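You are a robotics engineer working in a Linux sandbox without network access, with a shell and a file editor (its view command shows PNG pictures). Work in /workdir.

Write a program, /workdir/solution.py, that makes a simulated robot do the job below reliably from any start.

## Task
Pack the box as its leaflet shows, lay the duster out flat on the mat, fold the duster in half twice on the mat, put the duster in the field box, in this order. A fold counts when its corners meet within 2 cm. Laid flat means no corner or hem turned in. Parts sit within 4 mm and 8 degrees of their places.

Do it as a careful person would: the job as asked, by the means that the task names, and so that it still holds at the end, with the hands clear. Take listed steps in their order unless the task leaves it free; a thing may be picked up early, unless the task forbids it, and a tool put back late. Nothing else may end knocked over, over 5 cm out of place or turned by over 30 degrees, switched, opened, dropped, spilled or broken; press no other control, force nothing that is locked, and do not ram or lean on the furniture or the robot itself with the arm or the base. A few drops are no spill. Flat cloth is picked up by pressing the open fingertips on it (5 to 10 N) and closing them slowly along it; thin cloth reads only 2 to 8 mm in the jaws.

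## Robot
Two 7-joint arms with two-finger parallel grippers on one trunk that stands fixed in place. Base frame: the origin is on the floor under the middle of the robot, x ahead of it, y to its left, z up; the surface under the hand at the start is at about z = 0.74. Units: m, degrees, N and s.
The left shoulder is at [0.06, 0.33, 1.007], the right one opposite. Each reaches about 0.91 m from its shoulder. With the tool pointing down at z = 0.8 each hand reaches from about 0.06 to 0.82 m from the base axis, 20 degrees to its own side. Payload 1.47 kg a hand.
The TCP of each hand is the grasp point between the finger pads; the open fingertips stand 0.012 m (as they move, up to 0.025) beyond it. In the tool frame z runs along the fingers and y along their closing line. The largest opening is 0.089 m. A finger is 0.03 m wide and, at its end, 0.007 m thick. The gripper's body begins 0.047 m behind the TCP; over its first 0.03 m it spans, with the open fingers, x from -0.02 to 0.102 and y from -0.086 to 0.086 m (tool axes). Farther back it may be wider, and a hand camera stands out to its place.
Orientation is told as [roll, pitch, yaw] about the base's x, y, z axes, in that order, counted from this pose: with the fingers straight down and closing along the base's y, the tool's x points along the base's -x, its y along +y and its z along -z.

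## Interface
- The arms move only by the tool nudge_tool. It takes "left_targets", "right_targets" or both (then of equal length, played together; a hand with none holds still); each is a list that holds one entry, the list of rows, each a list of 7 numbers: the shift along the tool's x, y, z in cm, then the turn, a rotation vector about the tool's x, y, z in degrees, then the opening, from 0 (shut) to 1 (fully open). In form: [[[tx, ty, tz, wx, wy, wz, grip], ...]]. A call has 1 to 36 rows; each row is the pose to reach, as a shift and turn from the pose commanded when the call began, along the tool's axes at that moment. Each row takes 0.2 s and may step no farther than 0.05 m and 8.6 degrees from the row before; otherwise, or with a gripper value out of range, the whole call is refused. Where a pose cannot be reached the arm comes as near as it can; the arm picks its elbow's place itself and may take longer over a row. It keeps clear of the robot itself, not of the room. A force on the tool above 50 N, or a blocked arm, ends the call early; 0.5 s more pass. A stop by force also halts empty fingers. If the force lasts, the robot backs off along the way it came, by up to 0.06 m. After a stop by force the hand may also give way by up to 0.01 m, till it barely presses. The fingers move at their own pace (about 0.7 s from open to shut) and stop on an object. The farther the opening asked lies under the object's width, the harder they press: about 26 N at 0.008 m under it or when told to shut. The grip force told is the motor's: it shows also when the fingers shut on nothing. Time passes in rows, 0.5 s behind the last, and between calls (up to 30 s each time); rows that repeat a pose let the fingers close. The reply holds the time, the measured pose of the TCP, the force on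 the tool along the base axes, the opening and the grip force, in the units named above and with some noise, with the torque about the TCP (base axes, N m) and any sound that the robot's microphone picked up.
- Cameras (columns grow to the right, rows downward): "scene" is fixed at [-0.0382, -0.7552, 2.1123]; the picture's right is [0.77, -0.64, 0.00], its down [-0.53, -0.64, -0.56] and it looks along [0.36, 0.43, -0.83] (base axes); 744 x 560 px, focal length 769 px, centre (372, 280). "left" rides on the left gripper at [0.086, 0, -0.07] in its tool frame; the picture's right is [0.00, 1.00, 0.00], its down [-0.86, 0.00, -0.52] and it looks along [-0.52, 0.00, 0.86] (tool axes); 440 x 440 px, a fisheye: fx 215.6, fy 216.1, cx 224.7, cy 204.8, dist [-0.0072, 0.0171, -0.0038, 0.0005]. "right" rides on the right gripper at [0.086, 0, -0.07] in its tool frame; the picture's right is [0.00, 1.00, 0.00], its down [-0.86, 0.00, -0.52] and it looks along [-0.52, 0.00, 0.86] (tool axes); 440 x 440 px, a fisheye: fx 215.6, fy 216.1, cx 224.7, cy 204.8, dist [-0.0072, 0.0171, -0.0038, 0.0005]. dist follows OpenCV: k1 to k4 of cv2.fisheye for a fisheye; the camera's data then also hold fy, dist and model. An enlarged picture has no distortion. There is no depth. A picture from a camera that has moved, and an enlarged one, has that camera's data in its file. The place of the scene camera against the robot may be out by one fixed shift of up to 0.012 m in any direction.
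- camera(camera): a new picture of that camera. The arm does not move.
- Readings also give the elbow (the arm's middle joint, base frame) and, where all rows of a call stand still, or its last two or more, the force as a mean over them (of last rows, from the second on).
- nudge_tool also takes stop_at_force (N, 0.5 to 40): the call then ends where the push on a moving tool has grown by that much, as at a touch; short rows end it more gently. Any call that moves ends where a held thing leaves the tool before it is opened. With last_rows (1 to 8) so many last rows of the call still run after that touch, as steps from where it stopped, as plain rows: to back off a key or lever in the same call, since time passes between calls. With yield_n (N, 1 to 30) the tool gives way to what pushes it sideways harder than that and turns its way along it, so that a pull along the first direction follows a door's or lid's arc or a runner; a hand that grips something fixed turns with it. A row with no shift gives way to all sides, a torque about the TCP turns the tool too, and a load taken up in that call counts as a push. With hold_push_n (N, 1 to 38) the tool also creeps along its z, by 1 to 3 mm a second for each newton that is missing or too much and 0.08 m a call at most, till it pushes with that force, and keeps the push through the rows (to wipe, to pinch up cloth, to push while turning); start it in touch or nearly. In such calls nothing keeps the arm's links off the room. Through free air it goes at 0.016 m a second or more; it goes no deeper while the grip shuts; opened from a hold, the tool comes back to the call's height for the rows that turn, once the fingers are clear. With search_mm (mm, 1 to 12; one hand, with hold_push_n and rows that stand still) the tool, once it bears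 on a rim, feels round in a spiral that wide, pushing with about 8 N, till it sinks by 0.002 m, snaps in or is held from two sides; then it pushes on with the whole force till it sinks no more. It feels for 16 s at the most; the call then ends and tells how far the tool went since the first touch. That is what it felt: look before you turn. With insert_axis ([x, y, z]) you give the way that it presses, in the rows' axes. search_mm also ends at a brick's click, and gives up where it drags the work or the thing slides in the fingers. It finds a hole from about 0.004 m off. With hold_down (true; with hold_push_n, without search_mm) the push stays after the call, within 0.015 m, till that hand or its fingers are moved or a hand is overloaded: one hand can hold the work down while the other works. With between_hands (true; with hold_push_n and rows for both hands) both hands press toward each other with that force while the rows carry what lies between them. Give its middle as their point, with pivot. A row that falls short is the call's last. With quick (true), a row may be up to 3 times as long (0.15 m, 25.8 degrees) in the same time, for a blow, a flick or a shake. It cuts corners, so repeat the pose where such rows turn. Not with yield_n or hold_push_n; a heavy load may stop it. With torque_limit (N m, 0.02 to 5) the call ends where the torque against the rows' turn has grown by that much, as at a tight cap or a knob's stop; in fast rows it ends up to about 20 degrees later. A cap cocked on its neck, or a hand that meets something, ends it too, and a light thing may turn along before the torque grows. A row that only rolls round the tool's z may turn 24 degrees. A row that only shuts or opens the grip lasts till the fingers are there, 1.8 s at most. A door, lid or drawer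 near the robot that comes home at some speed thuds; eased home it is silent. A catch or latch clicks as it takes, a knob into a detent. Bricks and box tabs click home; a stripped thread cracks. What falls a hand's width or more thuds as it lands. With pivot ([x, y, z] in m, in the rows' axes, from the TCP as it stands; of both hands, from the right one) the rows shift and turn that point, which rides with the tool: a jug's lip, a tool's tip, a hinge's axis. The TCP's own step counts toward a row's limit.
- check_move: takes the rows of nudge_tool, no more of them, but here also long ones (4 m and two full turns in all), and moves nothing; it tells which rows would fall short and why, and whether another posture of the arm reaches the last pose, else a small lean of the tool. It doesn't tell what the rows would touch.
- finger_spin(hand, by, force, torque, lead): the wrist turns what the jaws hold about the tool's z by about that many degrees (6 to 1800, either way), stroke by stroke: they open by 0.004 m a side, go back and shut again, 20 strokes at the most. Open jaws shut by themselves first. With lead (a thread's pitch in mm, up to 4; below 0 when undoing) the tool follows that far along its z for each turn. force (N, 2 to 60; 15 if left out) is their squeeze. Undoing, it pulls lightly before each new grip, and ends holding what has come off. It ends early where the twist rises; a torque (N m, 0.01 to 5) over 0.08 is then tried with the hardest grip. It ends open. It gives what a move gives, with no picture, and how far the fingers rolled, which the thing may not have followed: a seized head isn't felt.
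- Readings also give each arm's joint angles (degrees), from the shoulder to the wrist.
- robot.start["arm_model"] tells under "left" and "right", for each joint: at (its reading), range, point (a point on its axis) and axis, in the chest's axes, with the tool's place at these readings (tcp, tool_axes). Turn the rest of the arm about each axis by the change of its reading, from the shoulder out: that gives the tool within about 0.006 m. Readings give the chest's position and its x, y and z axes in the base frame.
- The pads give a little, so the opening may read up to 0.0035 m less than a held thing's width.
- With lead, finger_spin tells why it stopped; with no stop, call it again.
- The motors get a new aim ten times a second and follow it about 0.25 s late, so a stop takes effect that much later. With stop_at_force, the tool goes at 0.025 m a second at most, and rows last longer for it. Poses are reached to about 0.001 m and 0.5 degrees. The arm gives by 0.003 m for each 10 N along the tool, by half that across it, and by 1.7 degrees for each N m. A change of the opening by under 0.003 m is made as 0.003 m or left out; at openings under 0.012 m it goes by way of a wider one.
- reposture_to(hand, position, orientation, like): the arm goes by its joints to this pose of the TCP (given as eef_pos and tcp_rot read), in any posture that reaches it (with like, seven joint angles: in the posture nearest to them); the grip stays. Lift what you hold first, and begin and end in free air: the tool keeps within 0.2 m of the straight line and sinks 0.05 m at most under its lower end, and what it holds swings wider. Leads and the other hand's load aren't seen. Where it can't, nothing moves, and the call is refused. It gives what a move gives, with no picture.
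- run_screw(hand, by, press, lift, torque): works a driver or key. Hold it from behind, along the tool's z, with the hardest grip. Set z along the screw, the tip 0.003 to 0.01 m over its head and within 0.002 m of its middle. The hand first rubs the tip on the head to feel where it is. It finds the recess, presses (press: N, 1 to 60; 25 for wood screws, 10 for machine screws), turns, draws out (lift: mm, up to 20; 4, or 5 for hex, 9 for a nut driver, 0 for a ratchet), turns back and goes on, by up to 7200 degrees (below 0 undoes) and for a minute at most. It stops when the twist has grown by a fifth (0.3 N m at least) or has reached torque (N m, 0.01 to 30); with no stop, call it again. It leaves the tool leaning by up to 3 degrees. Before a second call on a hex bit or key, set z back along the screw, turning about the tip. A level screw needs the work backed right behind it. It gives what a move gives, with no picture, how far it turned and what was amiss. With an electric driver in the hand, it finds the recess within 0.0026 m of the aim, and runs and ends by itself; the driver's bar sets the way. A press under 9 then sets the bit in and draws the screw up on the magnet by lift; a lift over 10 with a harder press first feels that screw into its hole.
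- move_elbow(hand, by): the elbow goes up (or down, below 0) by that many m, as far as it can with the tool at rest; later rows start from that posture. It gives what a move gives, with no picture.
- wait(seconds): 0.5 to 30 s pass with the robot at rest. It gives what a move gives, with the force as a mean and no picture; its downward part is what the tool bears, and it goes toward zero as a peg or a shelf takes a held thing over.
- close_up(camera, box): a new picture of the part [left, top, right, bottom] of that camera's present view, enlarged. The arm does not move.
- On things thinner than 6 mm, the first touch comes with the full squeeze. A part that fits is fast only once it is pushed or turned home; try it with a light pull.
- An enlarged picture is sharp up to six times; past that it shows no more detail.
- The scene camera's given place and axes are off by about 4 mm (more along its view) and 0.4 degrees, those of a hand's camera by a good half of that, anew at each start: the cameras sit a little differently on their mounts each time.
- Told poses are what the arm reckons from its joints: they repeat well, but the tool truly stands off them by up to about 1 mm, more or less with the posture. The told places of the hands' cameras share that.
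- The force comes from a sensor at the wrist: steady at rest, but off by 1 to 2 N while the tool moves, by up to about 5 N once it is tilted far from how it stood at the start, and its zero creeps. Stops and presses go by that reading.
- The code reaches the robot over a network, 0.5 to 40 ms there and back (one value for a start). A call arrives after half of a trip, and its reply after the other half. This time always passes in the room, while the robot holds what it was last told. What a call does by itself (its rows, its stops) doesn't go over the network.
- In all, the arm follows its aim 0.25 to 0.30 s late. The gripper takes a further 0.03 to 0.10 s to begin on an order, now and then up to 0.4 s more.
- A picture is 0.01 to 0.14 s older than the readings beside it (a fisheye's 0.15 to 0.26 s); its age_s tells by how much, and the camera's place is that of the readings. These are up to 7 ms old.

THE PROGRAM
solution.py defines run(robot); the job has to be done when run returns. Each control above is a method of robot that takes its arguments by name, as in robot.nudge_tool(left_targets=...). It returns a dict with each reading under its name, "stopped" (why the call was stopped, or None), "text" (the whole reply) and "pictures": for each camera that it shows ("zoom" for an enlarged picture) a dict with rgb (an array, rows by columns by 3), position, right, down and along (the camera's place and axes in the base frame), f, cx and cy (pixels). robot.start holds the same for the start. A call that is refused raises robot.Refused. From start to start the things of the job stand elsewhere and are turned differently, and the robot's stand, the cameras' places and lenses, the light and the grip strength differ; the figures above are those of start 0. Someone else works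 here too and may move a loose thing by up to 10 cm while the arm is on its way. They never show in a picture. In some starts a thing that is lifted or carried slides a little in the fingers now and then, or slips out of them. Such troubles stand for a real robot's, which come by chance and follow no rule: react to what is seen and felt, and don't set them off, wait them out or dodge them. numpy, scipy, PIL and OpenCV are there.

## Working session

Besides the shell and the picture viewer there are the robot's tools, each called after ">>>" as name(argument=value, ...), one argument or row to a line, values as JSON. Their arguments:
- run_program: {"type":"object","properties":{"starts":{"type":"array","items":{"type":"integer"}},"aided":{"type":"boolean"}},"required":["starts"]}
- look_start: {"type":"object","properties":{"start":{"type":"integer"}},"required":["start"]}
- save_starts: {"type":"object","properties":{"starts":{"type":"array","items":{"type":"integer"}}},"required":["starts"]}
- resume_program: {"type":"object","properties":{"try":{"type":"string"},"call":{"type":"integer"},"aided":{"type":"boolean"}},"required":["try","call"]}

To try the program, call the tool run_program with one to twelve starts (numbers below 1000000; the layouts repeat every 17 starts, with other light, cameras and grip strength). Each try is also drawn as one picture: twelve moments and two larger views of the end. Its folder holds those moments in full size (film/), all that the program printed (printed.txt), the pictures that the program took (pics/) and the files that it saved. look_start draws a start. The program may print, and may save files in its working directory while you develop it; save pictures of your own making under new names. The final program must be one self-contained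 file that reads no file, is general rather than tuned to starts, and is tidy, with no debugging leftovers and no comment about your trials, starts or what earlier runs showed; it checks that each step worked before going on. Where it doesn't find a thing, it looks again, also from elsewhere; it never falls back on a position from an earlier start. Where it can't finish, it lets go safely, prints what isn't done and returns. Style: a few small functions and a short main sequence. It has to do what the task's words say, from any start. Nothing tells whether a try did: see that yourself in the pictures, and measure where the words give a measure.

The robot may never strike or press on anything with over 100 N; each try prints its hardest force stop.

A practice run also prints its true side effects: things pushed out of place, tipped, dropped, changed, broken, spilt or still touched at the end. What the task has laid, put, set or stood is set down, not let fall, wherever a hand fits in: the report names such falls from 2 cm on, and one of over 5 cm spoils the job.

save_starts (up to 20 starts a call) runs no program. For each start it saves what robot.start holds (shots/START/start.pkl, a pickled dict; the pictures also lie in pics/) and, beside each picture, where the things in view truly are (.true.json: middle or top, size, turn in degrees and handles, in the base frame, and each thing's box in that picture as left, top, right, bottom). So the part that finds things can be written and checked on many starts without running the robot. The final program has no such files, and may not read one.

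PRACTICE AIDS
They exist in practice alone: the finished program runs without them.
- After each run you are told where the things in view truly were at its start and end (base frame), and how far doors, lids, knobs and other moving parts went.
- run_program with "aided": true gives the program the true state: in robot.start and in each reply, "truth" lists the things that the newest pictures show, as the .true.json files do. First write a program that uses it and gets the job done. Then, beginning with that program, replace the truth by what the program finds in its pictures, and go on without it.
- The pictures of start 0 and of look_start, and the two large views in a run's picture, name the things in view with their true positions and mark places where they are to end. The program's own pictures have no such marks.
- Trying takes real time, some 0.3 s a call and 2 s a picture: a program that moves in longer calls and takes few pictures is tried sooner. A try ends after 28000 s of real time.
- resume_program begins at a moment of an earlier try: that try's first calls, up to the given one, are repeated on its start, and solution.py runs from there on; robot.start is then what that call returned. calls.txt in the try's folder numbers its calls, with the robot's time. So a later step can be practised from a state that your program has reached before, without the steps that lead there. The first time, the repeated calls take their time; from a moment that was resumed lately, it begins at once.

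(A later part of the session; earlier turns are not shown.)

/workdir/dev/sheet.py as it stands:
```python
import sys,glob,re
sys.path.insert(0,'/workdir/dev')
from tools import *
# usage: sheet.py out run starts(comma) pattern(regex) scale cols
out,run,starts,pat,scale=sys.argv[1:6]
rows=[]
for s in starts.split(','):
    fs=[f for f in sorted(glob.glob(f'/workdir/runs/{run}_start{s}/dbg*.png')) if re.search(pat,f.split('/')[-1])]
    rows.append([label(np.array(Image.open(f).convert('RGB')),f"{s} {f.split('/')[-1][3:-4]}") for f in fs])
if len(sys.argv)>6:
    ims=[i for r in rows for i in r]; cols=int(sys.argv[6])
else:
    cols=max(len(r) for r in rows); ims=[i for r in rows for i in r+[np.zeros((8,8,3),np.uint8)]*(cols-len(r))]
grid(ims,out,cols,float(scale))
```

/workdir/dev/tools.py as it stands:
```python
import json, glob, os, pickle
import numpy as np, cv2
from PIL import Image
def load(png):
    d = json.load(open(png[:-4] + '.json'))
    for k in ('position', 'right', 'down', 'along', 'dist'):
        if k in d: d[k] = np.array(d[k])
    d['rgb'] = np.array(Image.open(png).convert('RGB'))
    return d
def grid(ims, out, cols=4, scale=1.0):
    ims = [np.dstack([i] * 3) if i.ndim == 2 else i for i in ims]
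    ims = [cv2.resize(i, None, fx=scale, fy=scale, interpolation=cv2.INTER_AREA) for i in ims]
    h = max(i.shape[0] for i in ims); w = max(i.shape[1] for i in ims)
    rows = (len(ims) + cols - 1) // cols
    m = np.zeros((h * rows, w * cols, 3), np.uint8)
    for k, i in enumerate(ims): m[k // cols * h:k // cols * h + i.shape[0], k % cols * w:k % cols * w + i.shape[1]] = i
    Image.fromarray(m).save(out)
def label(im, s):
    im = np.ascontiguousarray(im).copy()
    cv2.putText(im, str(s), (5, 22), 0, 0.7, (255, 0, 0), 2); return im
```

View /workdir/tmp/m.png

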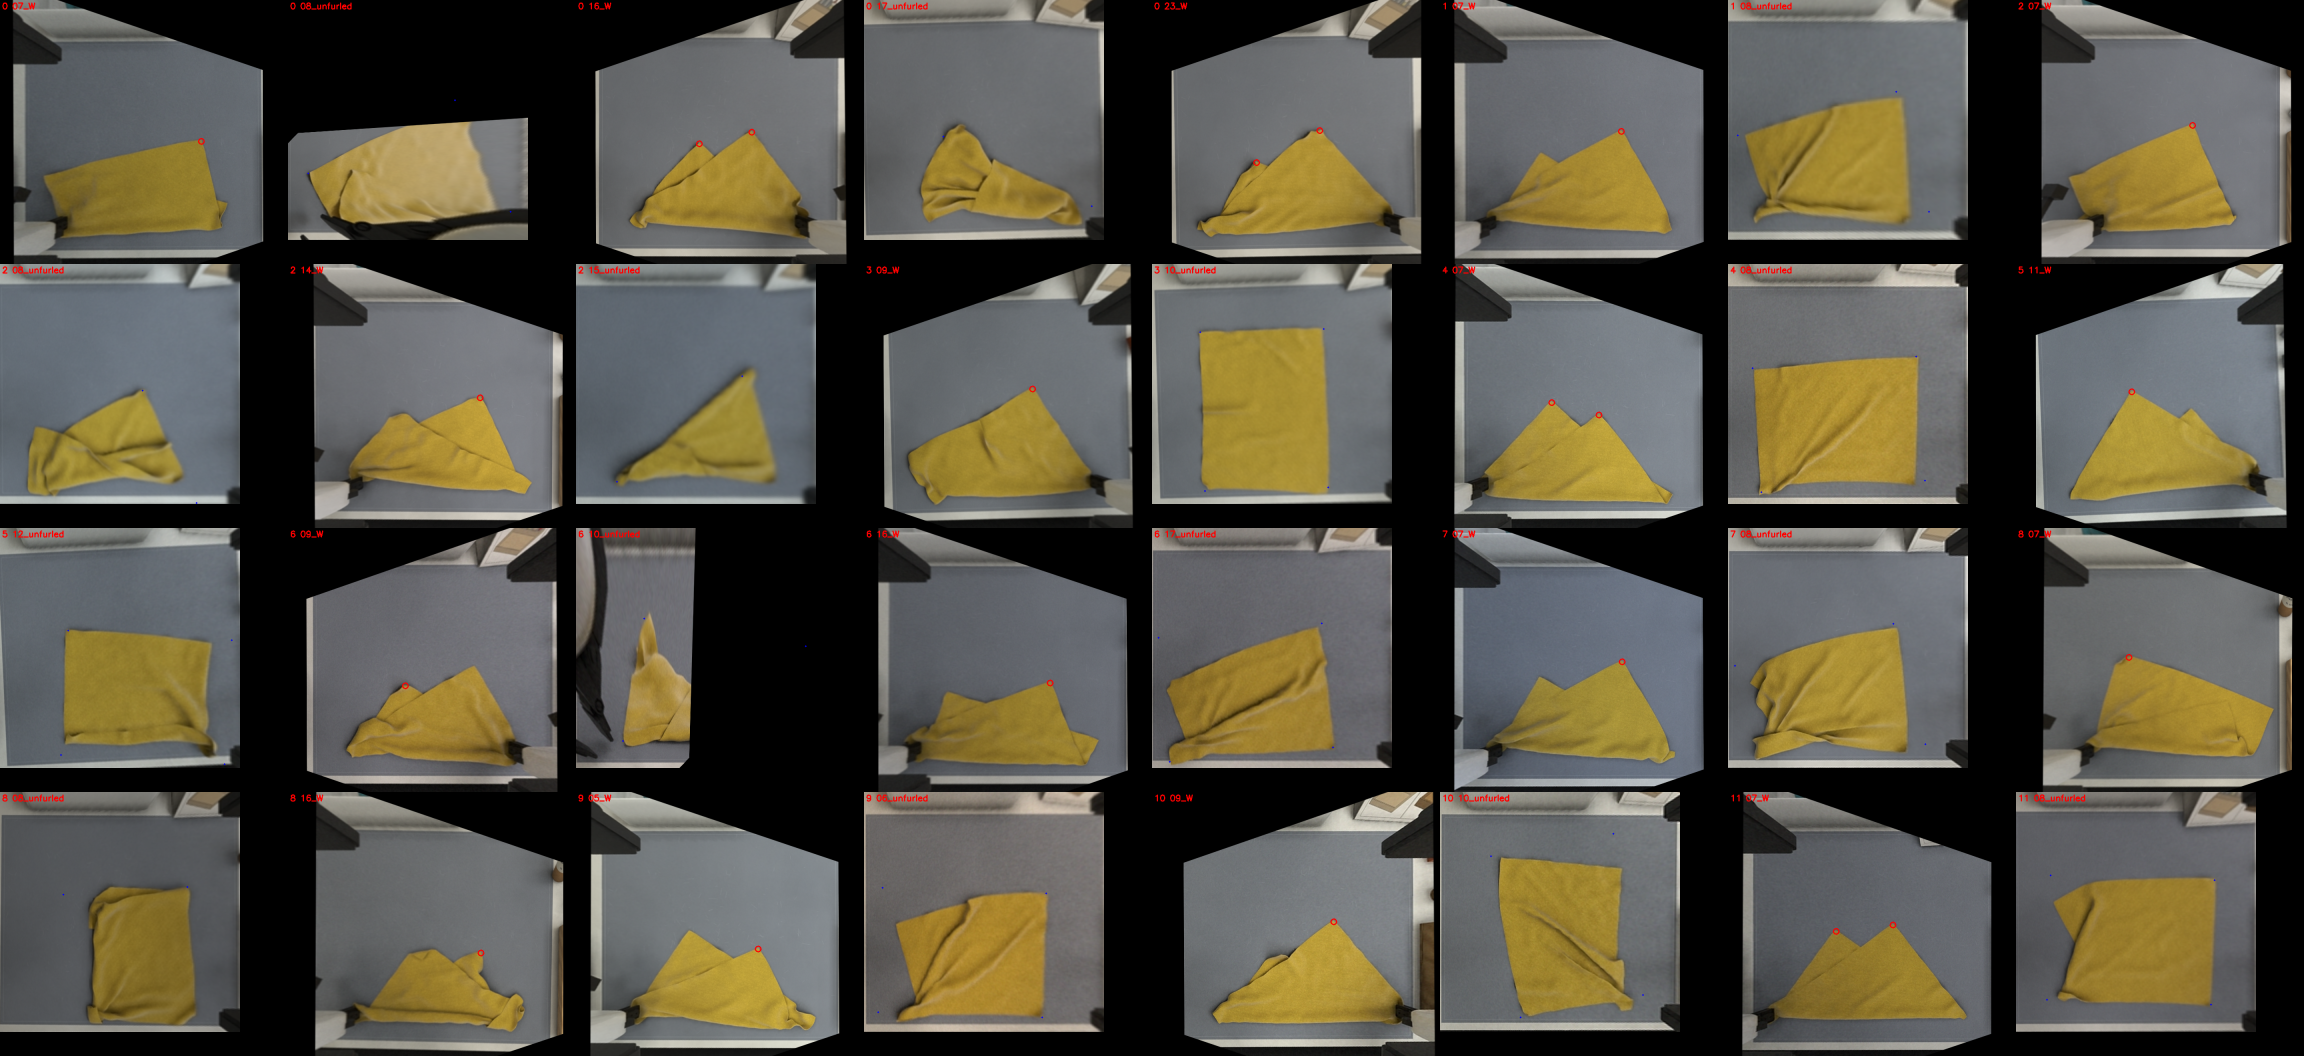

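```bash
cd /workdir && for s in 0 2 6 8; do echo "=== $s"; grep -n -B2 -A1 -E "^short" runs/020_start$s/log.txt | cut -c1-330 | head -40; done
```

```text
=== 0
41-  [420s sim 54.3] 17 rows l [0.6401, 0.2221, 1.0325] [-0.1, 0.0, -179.8] F [0.4, -2.1, 0.0] w 0.0025 gf 4.4 | r [0.6399, -0.1621, 1.0345] [0.0, -0.1, 179.9] F [0.0, 1.9, -0.3] w 0.0027 gf 26.0
42-  NOTE ["stopped in row 5 (right hand): the force on the tool changed by as much as was asked; the commanded pose now lies on the row's line, as far along as t"]
43:short {'left': (array([  0.64 ,   0.222,   1.032, 180.2  ,  -0.   ,   0.1  ,   0.   ]), array([  0.64 ,   0.264,   1.034, 180.   ,   0.   ,   0.   ,   0.   ])), 'right': (array([  0.64 ,  -0.162,   1.034, 179.9  ,  -0.1  ,   0.   ,   0.   ]), array([  0.64 ,  -0.204,   1.034, 180.   ,   0.   ,   0.   ,   0.   ]))}
44-stretched 0.3980000000000004 0.38420525764231805 {'left': 0.0025, 'right': 0.0027}
--
58-  [551s sim 77.2] 17 rows l [0.6399, 0.2313, 1.0789] [0.2, -0.3, -135.0] F [0.1, -1.5, -0.2] w 0.0025 gf 3.8 | r [0.6401, -0.1707, 1.0778] [-0.2, 0.1, -44.8] F [-0.3, 1.1, 0.3] w 0.0025 gf 26.7
59-  NOTE ["stopped in row 14 (left hand): the force on the tool changed by as much as was asked; the commanded pose now lies on the row's line, as far along as t"]
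60:short {'left': (array([  0.64 ,   0.231,   1.079, 225.001,  -0.071,  -0.354,   0.   ]), array([  0.64 ,   0.246,   1.079, 225.   ,   0.   ,   0.   ,   0.   ])), 'right': (array([  0.64 ,  -0.171,   1.078, 315.2  ,  -0.212,  -0.071,   0.   ]), array([  0.64 ,  -0.186,   1.079, 315.   ,   0.   ,   0.   ,   0.   ]))}
61-stretched 0.36194775866138473 0.4020015547233618 {'left': 0.0025, 'right': 0.0025}
--
66-  [659s sim 95.2] 2 rows l [0.2429, 0.2735, 0.8] [0.1, 0.3, -135.0] F [-1.7, -1.0, -0.5] w 0.0265 gf 0.0 | r [0.2455, -0.2128, 0.8015] [0.7, -0.3, -44.9] F [-0.3, 0.4, 2.0] w 0.0265 gf 0.0
67-  NOTE ['the left forearm leant on something, up to 39 N', 'stops so far: 1', 'stopped in row 2 (left hand): the arm was blocked; the commanded pose is now the measured one']
68:short {'left': (array([  0.243,   0.274,   0.8  , 225.   ,   0.283,   0.141,   0.3  ]), array([  0.243,   0.274,   0.858, 225.1  ,  -0.283,  -0.   ,   0.3  ])), 'right': (array([  0.245,  -0.213,   0.801, 315.102,   0.707,   0.284,   0.3  ]), array([  0.244,  -0.215,   0.857, 315.   ,   0.071,   0.071,   0.3  ]))}
69-  [664s sim 96.8] 8 rows l [0.2463, 0.2735, 0.802] [0.2, 0.2, -134.3] F [0.5, 0.0, 0.0] w 0.0425 gf 0.0 | r [0.2452, -0.2151, 0.8012] [0.4, -0.1, -46.2] F [-0.1, 0.3, 0.0] w 0.0428 gf 0.0
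70-  NOTE ['the left forearm leant on something, up to 31 N', 'stops so far: 2', 'stopped in row 2 (left hand): the arm was blocked; the commanded pose is now the measured one']
71:short {'left': (array([  0.246,   0.274,   0.802, 225.7  ,   0.283,   0.003,   1.   ]), array([  0.502,   0.064,   1.12 , 270.   ,   0.   ,   0.   ,   1.   ])), 'right': (array([  0.245,  -0.215,   0.801, 313.8  ,   0.358,   0.205,   1.   ]), array([  0.42 ,  -0.356,   1.02 , 180.   ,   0.   ,   0.   ,   1.   ]))}
72-  picture TRUTH [[0.376, 0.164, 0.742], [0.367, 0.271, 0.749], [0.533, -0.108, 0.741], [0.247, -0.2, 0.761]] open 0.72 top 0.767
--
74-  [668s sim 97.9] 4 rows l [0.2779, 0.2975, 0.8391] [0.5, 0.5, -141.9] F [0.6, 0.4, 0.4] w 0.0887 gf 0.1 | r [0.2454, -0.2153, 0.8011] [0.4, -0.1, -46.2] F [-0.1, 0.2, -0.1] w 0.0428 gf 0.1
75-  NOTE ['the left forearm leant on something, up to 28 N', 'stops so far: 3', 'stopped in row 3 (left hand): the arm was blocked (forearm on something outside); the commanded pose is now the measured one']
76:short {'left': (array([  0.278,   0.297,   0.839, 218.098,   0.702,  -0.085,   1.   ]), array([  0.42 ,   0.404,   1.02 , 180.   ,   0.   ,   0.   ,   1.   ]))}
77-pinch {'right': (array([ 0.342,  0.115,  0.768, 90.   ,  0.   ,  0.   ,  0.6  ]), np.float64(-0.0))} 8
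--
89-  [739s sim 113.9] 21 rows l [0.3255, 0.3211, 0.8955] [5.2, -5.8, -127.7] F [-0.1, -0.3, -0.1] w 0.0887 gf 0.1 | r [0.3608, 0.1116, 0.8379] [-0.3, -0.8, 90.0] F [1.3, -0.6, 4.1] w 0.0032 gf 4.4
90-  NOTE ['the left forearm leant on something, up to 17 N', 'stops so far: 4', 'stopped in row 4 (left hand): the arm was blocked (forearm on something outside); the commanded pose is now the measured one']
91:short {'right': (array([ 0.361,  0.112,  0.838, 89.998,  0.3  ,  0.8  ,  0.   ]), array([  0.46 ,   0.084,   1.29 , 180.   ,  18.066,  18.698,   0.   ])), 'left': (array([  0.326,   0.321,   0.895, 232.564,   0.584,  -7.762,   1.   ]), array([  0.45 ,   0.384,   1.04 , 270.   ,   0.   , -28.   ,   1.   ]))}
92-TROUBLE a hand was stopped on its way
93-  [744s sim 114.8] 9 rows l [0.3258, 0.3214, 0.9091] [5.3, -5.8, -127.4] F [0.1, -0.2, -0.2] w 0.044 gf 0.1 | r [0.3589, 0.1101, 0.8345] [0.0, -0.4, 90.0] F [-0.1, 0.0, -0.2] w 0.0032 gf 4.8
94-  NOTE ['the left forearm leant on something, up to 24 N', 'stops so far: 5', 'stopped in row 2 (left hand): the arm was blocked; the commanded pose is now the measured one']
95:short {'left': (array([  0.326,   0.321,   0.909, 232.869,   0.705,  -7.819,   1.   ]), array([  0.42 ,   0.404,   1.02 , 180.   ,   0.   ,   0.   ,   1.   ]))}
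96-  [759s sim 116.6] 6 rows l [0.3259, 0.3213, 0.9092] [5.3, -5.8, -127.4] F [0.2, -0.4, -0.2] w 0.044 gf 0.2 | r [0.45, -0.1093, 0.7837] [-0.1, -0.3, 90.1] F [0.3, -0.1, 0.2] w 0.0032 gf 4.6
--
106-  [781s sim 122.8] 5 rows l [0.4224, 0.3931, 1.0225] [0.3, 0.0, -176.7] F [0.3, -0.1, 0.3] w 0.0887 gf 0.0 | r [0.4202, -0.3556, 1.0206] [0.2, 0.1, 179.7] F [-0.3, 0.5, 0.3] w 0.0885 gf 0.0
107-  NOTE ['the left forearm leant on something, up to 45 N', 'stops so far: 6', 'stopped in row 5 (left hand): the arm was blocked (forearm on something outside); the commanded pose is now the measured one']
108:short {'left': (array([  0.422,   0.393,   1.022, 183.3  ,   0.017,  -0.3  ,   1.   ]), array([  0.42 ,   0.404,   1.02 , 180.   ,   0.   ,   0.   ,   1.   ]))}
109-pinch {'right': (array([ 0.26 , -0.148,  0.768, 90.   ,  0.   ,  0.   ,  0.6  ]), np.float64(-0.0))} 8
--
165-  [1134s sim 174.2] 18 rows l [0.6393, 0.236, 1.0338] [-0.2, 0.0, -180.0] F [0.1, -1.8, -0.3] w 0.0032 gf 10.1 | r [0.6404, -0.175, 1.0314] [0.0, -0.1, -179.9] F [0.0, 1.6, 0.4] w 0.0025 gf 25.5
166-  NOTE ['stops so far: 6', "stopped in row 7 (right hand): the force on the tool changed by as much as was asked; the commanded pose now lies on the row's line, as far along as t"]
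167:short {'left': (array([  0.639,   0.236,   1.034, 180.   ,  -0.   ,   0.2  ,   0.   ]), array([  0.64 ,   0.272,   1.034, 180.   ,   0.   ,   0.   ,   0.   ])), 'right': (array([  0.64 ,  -0.175,   1.031, 180.1  ,  -0.1  ,  -0.   ,   0.   ]), array([  0.64 ,  -0.212,   1.034, 180.   ,   0.   ,   0.   ,   0.   ]))}
=== 2
41-  [441s sim 58.8] 19 rows l [0.6418, 0.2678, 1.0321] [0.6, -0.1, 179.7] F [0.4, -5.2, -0.3] w 0.002 gf 24.9 | r [0.6397, -0.0706, 1.0347] [-0.4, 0.0, -179.6] F [-0.5, 4.7, -0.1] w 0.002 gf 24.8
42-  NOTE ["stopped in row 3 (left hand): the force on the tool changed by as much as was asked; the commanded pose now lies on the row's line, as far along as th"]
43:short {'left': (array([  0.642,   0.268,   1.032, 179.701,  -0.103,  -0.599,   0.   ]), array([  0.64 ,   0.324,   1.034, 180.   ,   0.   ,   0.   ,   0.   ])), 'right': (array([  0.64 ,  -0.071,   1.035, 180.4  ,  -0.003,   0.4  ,   0.   ]), array([  0.64 ,  -0.126,   1.034, 180.   ,   0.   ,   0.   ,   0.   ]))}
44-stretched 0.3800000000000004 0.338416503734673 {'left': 0.002, 'right': 0.002}
--
58-  [599s sim 84.9] 18 rows l [0.6393, 0.2688, 1.1769] [5.0, 3.9, -134.8] F [0.1, -1.0, -0.2] w 0.002 gf 24.9 | r [0.6407, -0.071, 1.1785] [14.1, -5.3, -45.7] F [0.1, 0.4, -0.4] w 0.0023 gf 24.3
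59-  NOTE ["stopped in row 16 (left hand): the force on the tool changed by as much as was asked; the commanded pose now lies on the row's line, as far along as t"]
60:short {'left': (array([  0.639,   0.269,   1.177, 225.03 ,   6.292,  -0.766,   0.   ]), array([  0.64 ,   0.281,   1.179, 225.   ,   5.979,  -0.506,   0.   ])), 'right': (array([  0.641,  -0.071,   1.179, 314.956,  13.732,   6.145,   0.   ]), array([  0.64 ,  -0.083,   1.179, 315.   ,  12.88 ,   5.487,   0.   ]))}
61-stretched 0.2937839342101607 0.33980665090607043 {'left': 0.002, 'right': 0.0023}
--
105-  [1161s sim 162.9] 18 rows l [0.6403, 0.3093, 1.0322] [0.3, -0.4, 179.8] F [-0.3, -2.1, 0.0] w 0.0041 gf 24.6 | r [0.64, -0.1132, 1.0336] [-0.2, 0.0, -179.9] F [-0.2, 2.0, 0.2] w 0.002 gf 25.3
106-  NOTE ["stopped in row 9 (right hand): the force on the tool changed by as much as was asked; the commanded pose now lies on the row's line, as far along as t"]
107:short {'left': (array([  0.64 ,   0.309,   1.032, 179.801,  -0.401,  -0.299,   0.   ]), array([  0.64 ,   0.342,   1.034, 180.   ,   0.   ,   0.   ,   0.   ])), 'right': (array([  0.64 ,  -0.113,   1.034, 180.1  ,  -0.   ,   0.2  ,   0.   ]), array([  0.64 ,  -0.144,   1.034, 180.   ,   0.   ,   0.   ,   0.   ]))}
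108-stretched 0.4160000000000004 0.4225024260285377 {'left': 0.0041, 'right': 0.002}
--
122-  [1319s sim 185.4] 17 rows l [0.6408, 0.272, 1.0765] [-0.3, 0.1, -135.1] F [0.0, -1.4, -0.3] w 0.0035 gf 25.4 | r [0.6396, -0.0747, 1.0759] [2.2, -0.7, -44.9] F [0.0, 0.9, -0.1] w 0.0023 gf 24.7
123-  NOTE ["stopped in row 8 (right hand): the force on the tool changed by as much as was asked; the commanded pose now lies on the row's line, as far along as t"]
124:short {'left': (array([  0.641,   0.272,   1.077, 224.9  ,  -0.141,   0.283,   0.   ]), array([  0.64 ,   0.305,   1.079, 225.   ,   0.   ,   0.   ,   0.   ])), 'right': (array([  0.64 ,  -0.075,   1.076, 315.113,   2.049,   1.065,   0.   ]), array([  0.64 ,  -0.107,   1.079, 315.   ,   0.   ,   0.   ,   0.   ]))}
125-stretched 0.34252090447153727 0.3467025958945217 {'left': 0.0035, 'right': 0.0023}
--
156-  [1649s sim 240.0] 19 rows l [0.4516, 0.467, 1.0153] [5.8, -23.3, -104.9] F [0.1, -0.8, 0.3] w 0.0792 gf 0.1 | r [0.4919, 0.2108, 0.9631] [0.0, 0.1, 171.4] F [-0.2, -0.7, -0.2] w 0.0029 gf 7.9
157-  NOTE ['right hand out of reach, approached as far as the arm can: row 11 (row 11: the arm is stretched; short by 0.021 m and 0.0 degrees)']
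158:short {'right': (array([  0.492,   0.211,   0.963, 171.4  ,   0.099,  -0.015,   0.   ]), array([  0.46 ,   0.184,   1.29 , 180.   ,  23.338,  29.989,   0.   ])), 'left': (array([  0.452,   0.467,   1.015, 256.297,  -0.208, -23.971,   1.   ]), array([  0.45 ,   0.484,   1.04 , 270.   ,   0.   , -28.   ,   1.   ]))}
159-TROUBLE a hand was stopped on its way
=== 6
56-  [561s sim 80.8] 17 rows l [0.6402, 0.2326, 1.0341] [0.1, 0.0, 180.0] F [0.1, -2.3, 0.3] w 0.0027 gf 28.1 | r [0.6409, -0.1721, 1.0309] [0.3, -0.4, 179.9] F [0.4, 1.2, -0.2] w 0.0027 gf 27.4
57-  NOTE ["stopped in row 9 (left hand): the force on the tool changed by as much as was asked; the commanded pose now lies on the row's line, as far along as th"]
58:short {'left': (array([  0.64 ,   0.233,   1.034, 180.   ,  -0.   ,  -0.1  ,   0.   ]), array([  0.64 ,   0.261,   1.034, 180.   ,   0.   ,   0.   ,   0.   ])), 'right': (array([  0.641,  -0.172,   1.031, 179.901,  -0.401,  -0.299,   0.   ]), array([  0.64 ,  -0.201,   1.034, 180.   ,   0.   ,   0.   ,   0.   ]))}
59-stretched 0.3920000000000004 0.4047132565162649 {'left': 0.0027, 'right': 0.0027}
--
74-  [723s sim 106.4] 18 rows l [0.6401, 0.2018, 1.1785] [-7.0, -4.3, 45.2] F [0.0, -1.3, -0.3] w 0.0019 gf 28.1 | r [0.6395, -0.1421, 1.179] [-9.7, 4.6, 134.5] F [0.0, 0.7, -0.4] w 0.0027 gf 27.9
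75-  NOTE ["stopped in row 18 (right hand): the force on the tool changed by as much as was asked; the commanded pose now lies on the row's line, as far along as "]
76:short {'left': (array([ 0.64 ,  0.202,  1.179, 44.937,  7.986, -1.901,  0.   ]), array([ 0.64 ,  0.207,  1.179, 45.   ,  7.825, -1.665,  0.   ])), 'right': (array([  0.639,  -0.142,   1.179, 134.891,  10.119,   3.557,   0.   ]), array([  0.64 ,  -0.147,   1.179, 135.   ,   9.534,   3.016,   0.   ]))}
77-stretched 0.28311808490451473 0.343900886884579 {'left': 0.0019, 'right': 0.0027}
--
82-  [890s sim 128.8] 2 rows l [0.2458, 0.2466, 0.7894] [-0.1, -0.3, 45.2] F [0.3, -0.9, 0.3] w 0.0273 gf 0.2 | r [0.2462, -0.1848, 0.7915] [-0.4, 0.2, 134.9] F [0.6, 0.4, 0.5] w 0.0259 gf 0.0
83-  NOTE ['the left forearm leant on something, up to 61 N', 'hardest press of base, trunk or arm so far: 57 N', 'stops so far: 1', 'stopped in row 2 (left hand): the arm was blocked (forearm on something outside); the commanded pose is now the measured one']
84:short {'left': (array([ 0.246,  0.247,  0.789, 45.2  ,  0.282,  0.142,  0.3  ]), array([ 0.245,  0.246,  0.857, 45.1  ,  0.071,  0.071,  0.3  ])), 'right': (array([  0.246,  -0.185,   0.791, 134.901,   0.425,   0.141,   0.3  ]), array([  0.246,  -0.185,   0.859, 134.901,   0.354,   0.07 ,   0.3  ]))}
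85-  [891s sim 129.6] 8 rows l [0.2471, 0.2463, 0.7898] [-0.2, -0.2, 46.6] F [0.5, -0.3, -0.1] w 0.0373 gf 0.0 | r [0.2468, -0.186, 0.7916] [-0.5, 0.2, 135.0] F [0.3, -0.6, -0.2] w 0.0365 gf 0.2
86-  NOTE ['the left forearm leant on something, up to 46 N', 'hardest press of base, trunk or arm so far: 57 N', 'stops so far: 2', 'stopped in row 2 (left hand): the arm was blocked; the commanded pose is now the measured one']
87:short {'left': (array([ 0.247,  0.246,  0.79 , 46.6  ,  0.283,  0.008,  0.767]), array([  0.417,   0.125,   1.01 , 195.067,   0.094,   0.047,   0.767])), 'right': (array([  0.247,  -0.186,   0.792, 135.001,   0.495,   0.212,   0.767]), array([  0.362,  -0.299,   0.944, 164.967,   0.142,   0.047,   0.767]))}
88-  picture TRUTH [[0.505, 0.17, 0.741], [0.258, 0.195, 0.749], [0.235, -0.178, 0.742], [0.404, 0.031, 0.746]] open 0.37 top 0.773
--
150-  [1287s sim 186.4] 18 rows l [0.6397, 0.2446, 1.0332] [0.0, -0.3, -179.8] F [0.4, -3.8, -0.2] w 0.0019 gf 27.4 | r [0.6406, -0.1843, 1.0339] [-0.6, -0.1, 179.7] F [0.3, 2.9, -0.2] w 0.0024 gf 28.1
151-  NOTE ['hardest press of base, trunk or arm so far: 57 N', 'stops so far: 2', "stopped in row 4 (left hand): the force on the tool changed by as much as was asked; the commanded pose now lies on the row's line, as far along as th"]
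152:short {'left': (array([  0.64 ,   0.245,   1.033, 180.2  ,  -0.3  ,  -0.001,   0.   ]), array([  0.64 ,   0.294,   1.034, 180.   ,   0.   ,   0.   ,   0.   ])), 'right': (array([  0.641,  -0.184,   1.034, 179.699,  -0.097,   0.601,   0.   ]), array([  0.64 ,  -0.234,   1.034, 180.   ,   0.   ,   0.   ,   0.   ]))}
153-stretched 0.45800000000000046 0.42890151550210215 {'left': 0.0019, 'right': 0.0024}
--
176-  [1427s sim 210.3] 17 rows l [0.6401, 0.2082, 1.0797] [-0.1, 0.0, -135.1] F [0.2, -1.9, -0.1] w 0.0019 gf 27.6 | r [0.6395, -0.1498, 1.078] [0.1, 0.1, -45.2] F [0.3, 1.0, 0.0] w 0.0024 gf 28.2
177-  NOTE ['hardest press of base, trunk or arm so far: 57 N', 'stops so far: 2', "stopped in row 11 (left hand): the force on the tool changed by as much as was asked; the commanded pose now lies on the row's line, as far along as t"]
178:short {'left': (array([  0.64 ,   0.208,   1.08 , 224.9  ,  -0.071,   0.071,   0.   ]), array([  0.64 ,   0.234,   1.079, 225.   ,   0.   ,   0.   ,   0.   ])), 'right': (array([  0.639,  -0.15 ,   1.078, 314.8  ,   0.   ,   0.141,   0.   ]), array([  0.64 ,  -0.174,   1.079, 315.   ,   0.   ,   0.   ,   0.   ]))}
179-stretched 0.3380232240542061 0.3580045390773698 {'left': 0.0019, 'right': 0.0024}
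--
197-  [1539s sim 237.6] 3 rows l [0.2818, 0.2264, 0.9202] [-0.2, -0.1, 93.2] F [0.1, -0.1, -0.1] w 0.0448 gf 0.1 | r [0.3033, -0.175, 0.9057] [-0.2, 0.2, -75.1] F [0.2, -0.3, 0.5] w 0.044 gf 0.0
198-  NOTE ['the left forearm leant on something, up to 62 N', 'hardest press of base, trunk or arm so far: 61 N', 'stops so far: 3', 'stopped in row 3 (left hand): the arm was blocked (forearm on something outside); the commanded pose is now the measured one']
199:short {'left': (array([ 0.282,  0.226,  0.92 , 93.2  ,  0.194,  0.111,  0.5  ]), array([ 0.225,  0.264,  0.868, 50.105,  0.   ,  0.   ,  0.5  ])), 'right': (array([  0.303,  -0.175,   0.906, 284.9  ,  -0.245,   0.142,   0.5  ]), array([  0.263,  -0.115,   0.868, 320.105,   0.   ,   0.   ,   0.5  ]))}
200-TROUBLE a hand was stopped on its way
=== 8
41-  [440s sim 58.4] 17 rows l [0.6403, 0.2948, 1.03] [0.3, -0.5, 179.9] F [0.1, -1.7, -0.4] w 0.0026 gf 27.7 | r [0.6401, -0.0973, 1.0348] [0.0, 0.1, 179.7] F [0.4, 1.3, -0.2] w 0.0026 gf 27.8
42-  NOTE ["stopped in row 8 (left hand): the force on the tool changed by as much as was asked; the commanded pose now lies on the row's line, as far along as th"]
43:short {'left': (array([  0.64 ,   0.295,   1.03 , 179.901,  -0.501,  -0.299,   0.   ]), array([  0.64 ,   0.33 ,   1.034, 180.   ,   0.   ,   0.   ,   0.   ])), 'right': (array([  0.64 ,  -0.097,   1.035, 179.7  ,   0.1  ,  -0.001,   0.   ]), array([  0.64 ,  -0.132,   1.034, 180.   ,   0.   ,   0.   ,   0.   ]))}
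44-stretched 0.3920000000000004 0.3921294301630522 {'left': 0.0026, 'right': 0.0026}
--
59-  [613s sim 84.8] 18 rows l [0.6384, 0.2102, 1.1783] [6.9, 4.2, -134.8] F [-0.2, -1.8, -0.2] w 0.0026 gf 28.1 | r [0.6393, -0.0106, 1.1767] [19.6, -5.4, -46.0] F [0.3, 0.8, 0.0] w 0.0029 gf 27.5
60-  NOTE ["stopped in row 9 (right hand): the force on the tool changed by as much as was asked; the commanded pose now lies on the row's line, as far along as t"]
61:short {'left': (array([  0.638,   0.21 ,   1.178, 224.947,   7.846,  -1.901,   0.   ]), array([  0.64 ,   0.242,   1.179, 225.   ,   7.91 ,  -1.197,   0.   ])), 'right': (array([  0.639,  -0.011,   1.177, 314.933,  17.723,   9.903,   0.   ]), array([  0.64 ,  -0.044,   1.179, 315.   ,  16.146,   7.956,   0.   ]))}
62-stretched 0.21645553815968768 0.22080763120870617 {'left': 0.0026, 'right': 0.0029}
--
79-  [860s sim 126.9] 6 rows l [0.287, 0.227, 1.0842] [-0.1, 0.0, 135.0] F [-0.2, -0.4, -0.3] w 0.0026 gf 28.1 | r [0.3092, -0.0398, 1.0827] [0.0, 0.4, 55.3] F [0.0, -0.5, 0.1] w 0.0035 gf 6.0
80-  NOTE ['right hand out of reach, approached as far as the arm can: row 5 (row 5: joint 3, 7 at its end (1 is at the shoulder); short by 0.01 m and 5.0 degrees']
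81:short {'left': (array([  0.287,   0.227,   1.084, 135.   ,   0.071,   0.071,   0.   ]), array([  0.29 ,   0.231,   1.084, 134.771,   0.   ,   0.   ,   0.   ])), 'right': (array([ 0.309, -0.04 ,  1.083, 55.3  , -0.228, -0.329,  0.   ]), array([ 0.29 , -0.033,  1.084, 44.57 ,  0.   ,  0.   ,  0.   ]))}
82-TROUBLE a hand was stopped on its way
--
124-  [1324s sim 191.8] 18 rows l [0.6403, 0.3071, 1.0327] [0.1, 0.1, 179.7] F [-0.2, -1.7, -0.3] w 0.0026 gf 12.4 | r [0.6403, -0.1092, 1.0347] [-0.1, -0.1, 179.9] F [0.3, 1.2, -0.1] w 0.0045 gf 5.7
125-  NOTE ["stopped in row 11 (left hand): the force on the tool changed by as much as was asked; the commanded pose now lies on the row's line, as far along as t"]
126:short {'left': (array([  0.64 ,   0.307,   1.033, 179.7  ,   0.099,  -0.101,   0.   ]), array([  0.64 ,   0.333,   1.034, 180.   ,   0.   ,   0.   ,   0.   ])), 'right': (array([  0.64 ,  -0.109,   1.035, 179.9  ,  -0.1  ,   0.1  ,   0.   ]), array([  0.64 ,  -0.135,   1.034, 180.   ,   0.   ,   0.   ,   0.   ]))}
127-stretched 0.3980000000000004 0.4163048041999996 {'left': 0.0026, 'right': 0.0045}
--
141-  [1474s sim 214.5] 17 rows l [0.6391, 0.265, 1.0787] [0.3, -0.2, -134.8] F [-0.2, -2.0, -0.1] w 0.0026 gf 12.3 | r [0.6392, -0.0672, 1.0776] [3.6, -1.4, -45.1] F [0.1, 1.3, 0.2] w 0.0026 gf 27.9
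142-  NOTE ["stopped in row 12 (left hand): the force on the tool changed by as much as was asked; the commanded pose now lies on the row's line, as far along as t"]
143:short {'left': (array([  0.639,   0.265,   1.079, 225.201,   0.072,  -0.353,   0.   ]), array([  0.64 ,   0.287,   1.079, 225.   ,   0.   ,   0.   ,   0.   ])), 'right': (array([  0.639,  -0.067,   1.078, 314.944,   3.537,   1.551,   0.   ]), array([  0.64 ,  -0.089,   1.079, 315.   ,   1.847,   0.766,   0.   ]))}
144-stretched 0.30671240600927774 0.332201836238152 {'left': 0.0026, 'right': 0.0026}
```

```bash
cd /workdir && ls runs/020_start6/film runs/020_start6/pics | head -60; sed -n 1,12p runs/020_start6/calls.txt; cat runs/020_start6/printed.txt
```

```text
runs/020_start6/film:
00_0s.png
01_19s.png
02_31s.png
03_51s.png
04_70s.png
05_92s.png
06_106s.png
07_127s.png
08_156s.png
09_185s.png
10_208s.png
11_245s.png

runs/020_start6/pics:
000_left.json
000_left.png
000_right.json
000_right.png
000_scene.json
000_scene.png
003_zoom.json
003_zoom.png
004_zoom.json
004_zoom.png
015_right.json
015_right.png
018_zoom.json
018_zoom.png
030_left.json
030_left.png
033_zoom.json
033_zoom.png
045_right.json
045_right.png
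048_zoom.json
048_zoom.png
062_zoom.json
062_zoom.png
082_zoom.json
082_zoom.png
083_zoom.json
083_zoom.png
093_right.json
093_right.png
097_zoom.json
097_zoom.png
107_left.json
107_left.png
111_zoom.json
111_zoom.png
124_zoom.json
124_zoom.png
139_zoom.json
139_zoom.png
140_zoom.json
140_zoom.png
1 2.5 s nudge_tool
2 4.2 s nudge_tool
3 4.3 s close_up
4 4.5 s close_up
5 5.2 s nudge_tool
6 7.3 s nudge_tool
7 9.3 s nudge_tool
8 11.1 s nudge_tool
9 18.7 s nudge_tool
10 24.6 s nudge_tool
11 24.6 s camera
12 28.5 s nudge_tool
EXC <run_path>.Trouble: the duster does not lie flat
```

View /workdir/runs/020_start6/film.png

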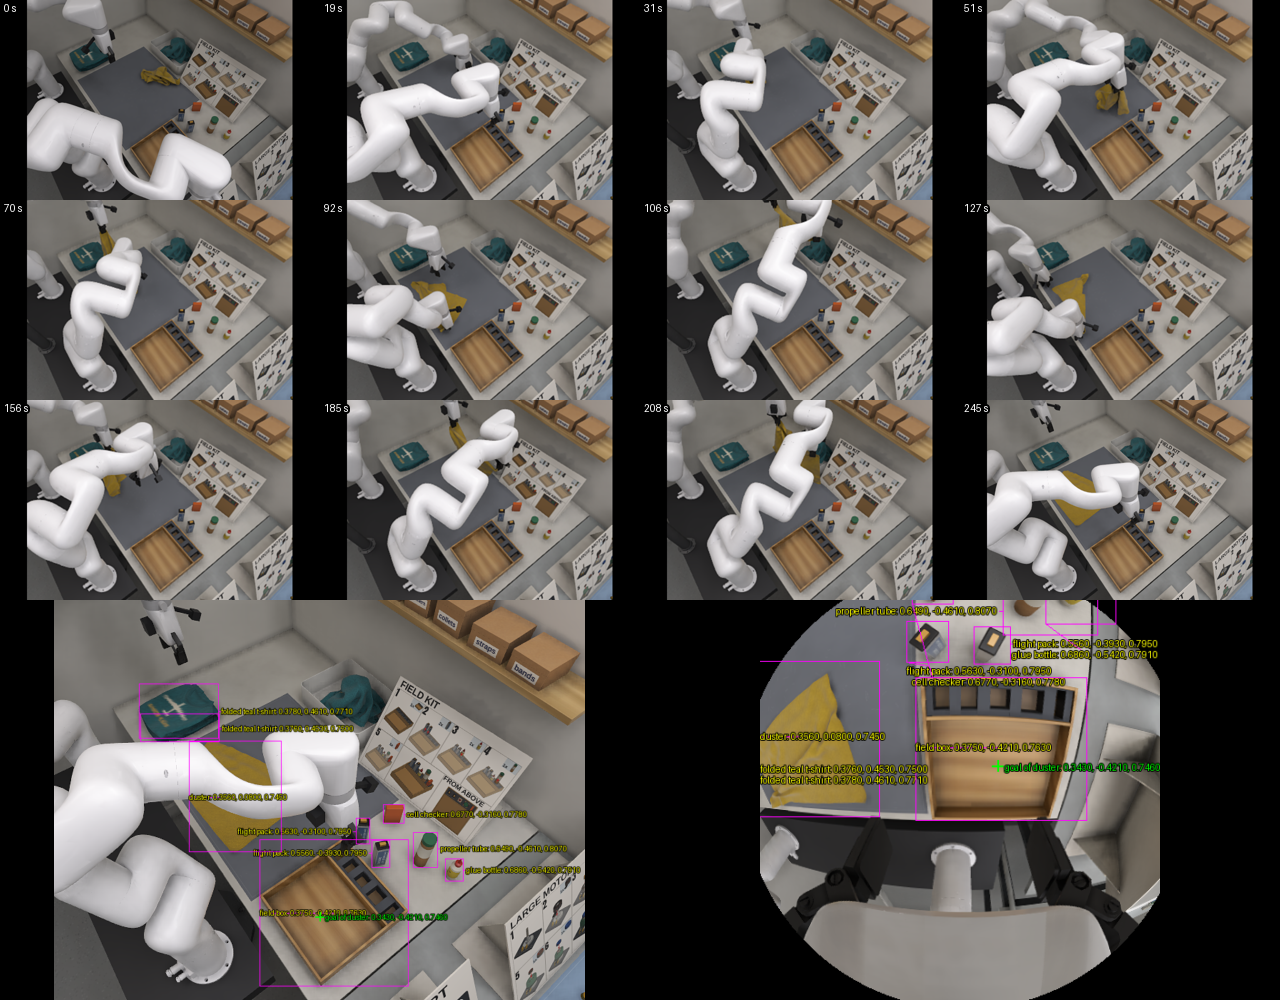

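```bash
cd /workdir && python3 dev/sheet.py tmp/m.png 020 1,4,7 'measure|two|stow|drag|end' 0.55; for s in 1 4 7; do grep -E "^corners|^measure" runs/020_start$s/log.txt | cut -c1-260; done
```

```text
measure [0.545 0.073] [0.543 0.073] [0.412 0.313] [0.414 0.313] 90.69638511295123 90.72099859704271 gaps [0.001 0.007 0.    0.006] dev -0.005123102642253491 0.0030422929192174264
measure [0.438 0.074] [0.445 0.074] [0.42  0.157] [0.418 0.159] 21.41895706314532 17.346724170811754 gaps [0.002 0.001 0.004 0.006] dev -0.004391226563226741 0.003521169384417294
corners fold1 [[0.666, 0.078, 0.741], [0.659, 0.074, 0.746], [0.27, -0.069, 0.743], [0.273, -0.067, 0.741]]
measure [0.439 0.042] [0.44  0.043] [0.219 0.177] [0.219 0.178] 1.5379724740659466 180.0253371846372 gaps [0.002 0.027 0.005 0.019] dev -0.023436458240499128 0.01688416309254659
corners fold2 [[0.564, 0.031, 0.741], [0.523, -0.045, 0.747], [0.506, -0.04, 0.741], [0.513, 0.046, 0.741]]
corners stowed [[0.347, -0.3, 0.777], [0.422, -0.334, 0.753], [0.423, -0.306, 0.75], [0.352, -0.3, 0.771]]
measure [0.393 0.056] [0.394 0.052] [0.409 0.311] [0.41  0.311] 94.15104745498408 94.20512734266745 gaps [0.003 0.006 0.003 0.005] dev -0.004673248534634911 0.005427414494096977
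measure [0.439 0.073] [0.442 0.071] [0.418 0.155] [0.417 0.159] 20.79802848045596 19.292677840024954 gaps [0.001 0.    0.002 0.005] dev -0.0038607434888260905 0.0018608456308058796
corners fold1 [[0.665, 0.075, 0.742], [0.662, 0.071, 0.745], [0.273, -0.073, 0.745], [0.278, -0.066, 0.741]]
measure [0.431 0.036] [0.432 0.035] [0.212 0.17 ] [0.211 0.164] 1.0336614152019814 0.2343275141233614 gaps [0.004 0.007 0.003 0.003] dev -0.005763504119518273 0.016551802549793965
corners fold2 [[0.539, -0.044, 0.741], [0.53, -0.048, 0.747], [0.528, -0.025, 0.741], [0.534, -0.008, 0.742]]
corners stowed [[0.433, -0.325, 0.747], [0.436, -0.339, 0.752], [0.417, -0.327, 0.747], [0.402, -0.324, 0.751]]
measure [0.36  0.045] [0.365 0.041] [0.405 0.306] [0.407 0.307] 95.03862680120864 94.7818301034606 gaps [0.01  0.002 0.003 0.002] dev -0.007609981364663815 0.0065317922018478525
measure [0.439 0.073] [0.446 0.075] [0.413 0.151] [0.415 0.156] 19.848326742908625 19.789408812415868 gaps [0.002 0.002 0.006 0.005] dev -0.004208406808723669 0.002922027268100244
corners fold1 [[0.663, 0.076, 0.748], [0.658, 0.075, 0.747], [0.266, -0.067, 0.741], [0.276, -0.069, 0.741]]
measure [0.435 0.037] [0.434 0.043] [0.234 0.162] [0.228 0.181] 1.4207389293145223 1.783830095803847 gaps [0.018 0.027 0.004 0.032] dev -0.029133258439418136 0.0261376902768327
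corners fold2 [[0.516, -0.035, 0.754], [0.55, 0.068, 0.756], [0.568, 0.04, 0.743], [0.516, -0.04, 0.757]]
corners stowed [[0.429, -0.355, 0.749], [0.325, -0.316, 0.786], [0.357, -0.3, 0.804], [0.423, -0.316, 0.767]]
```

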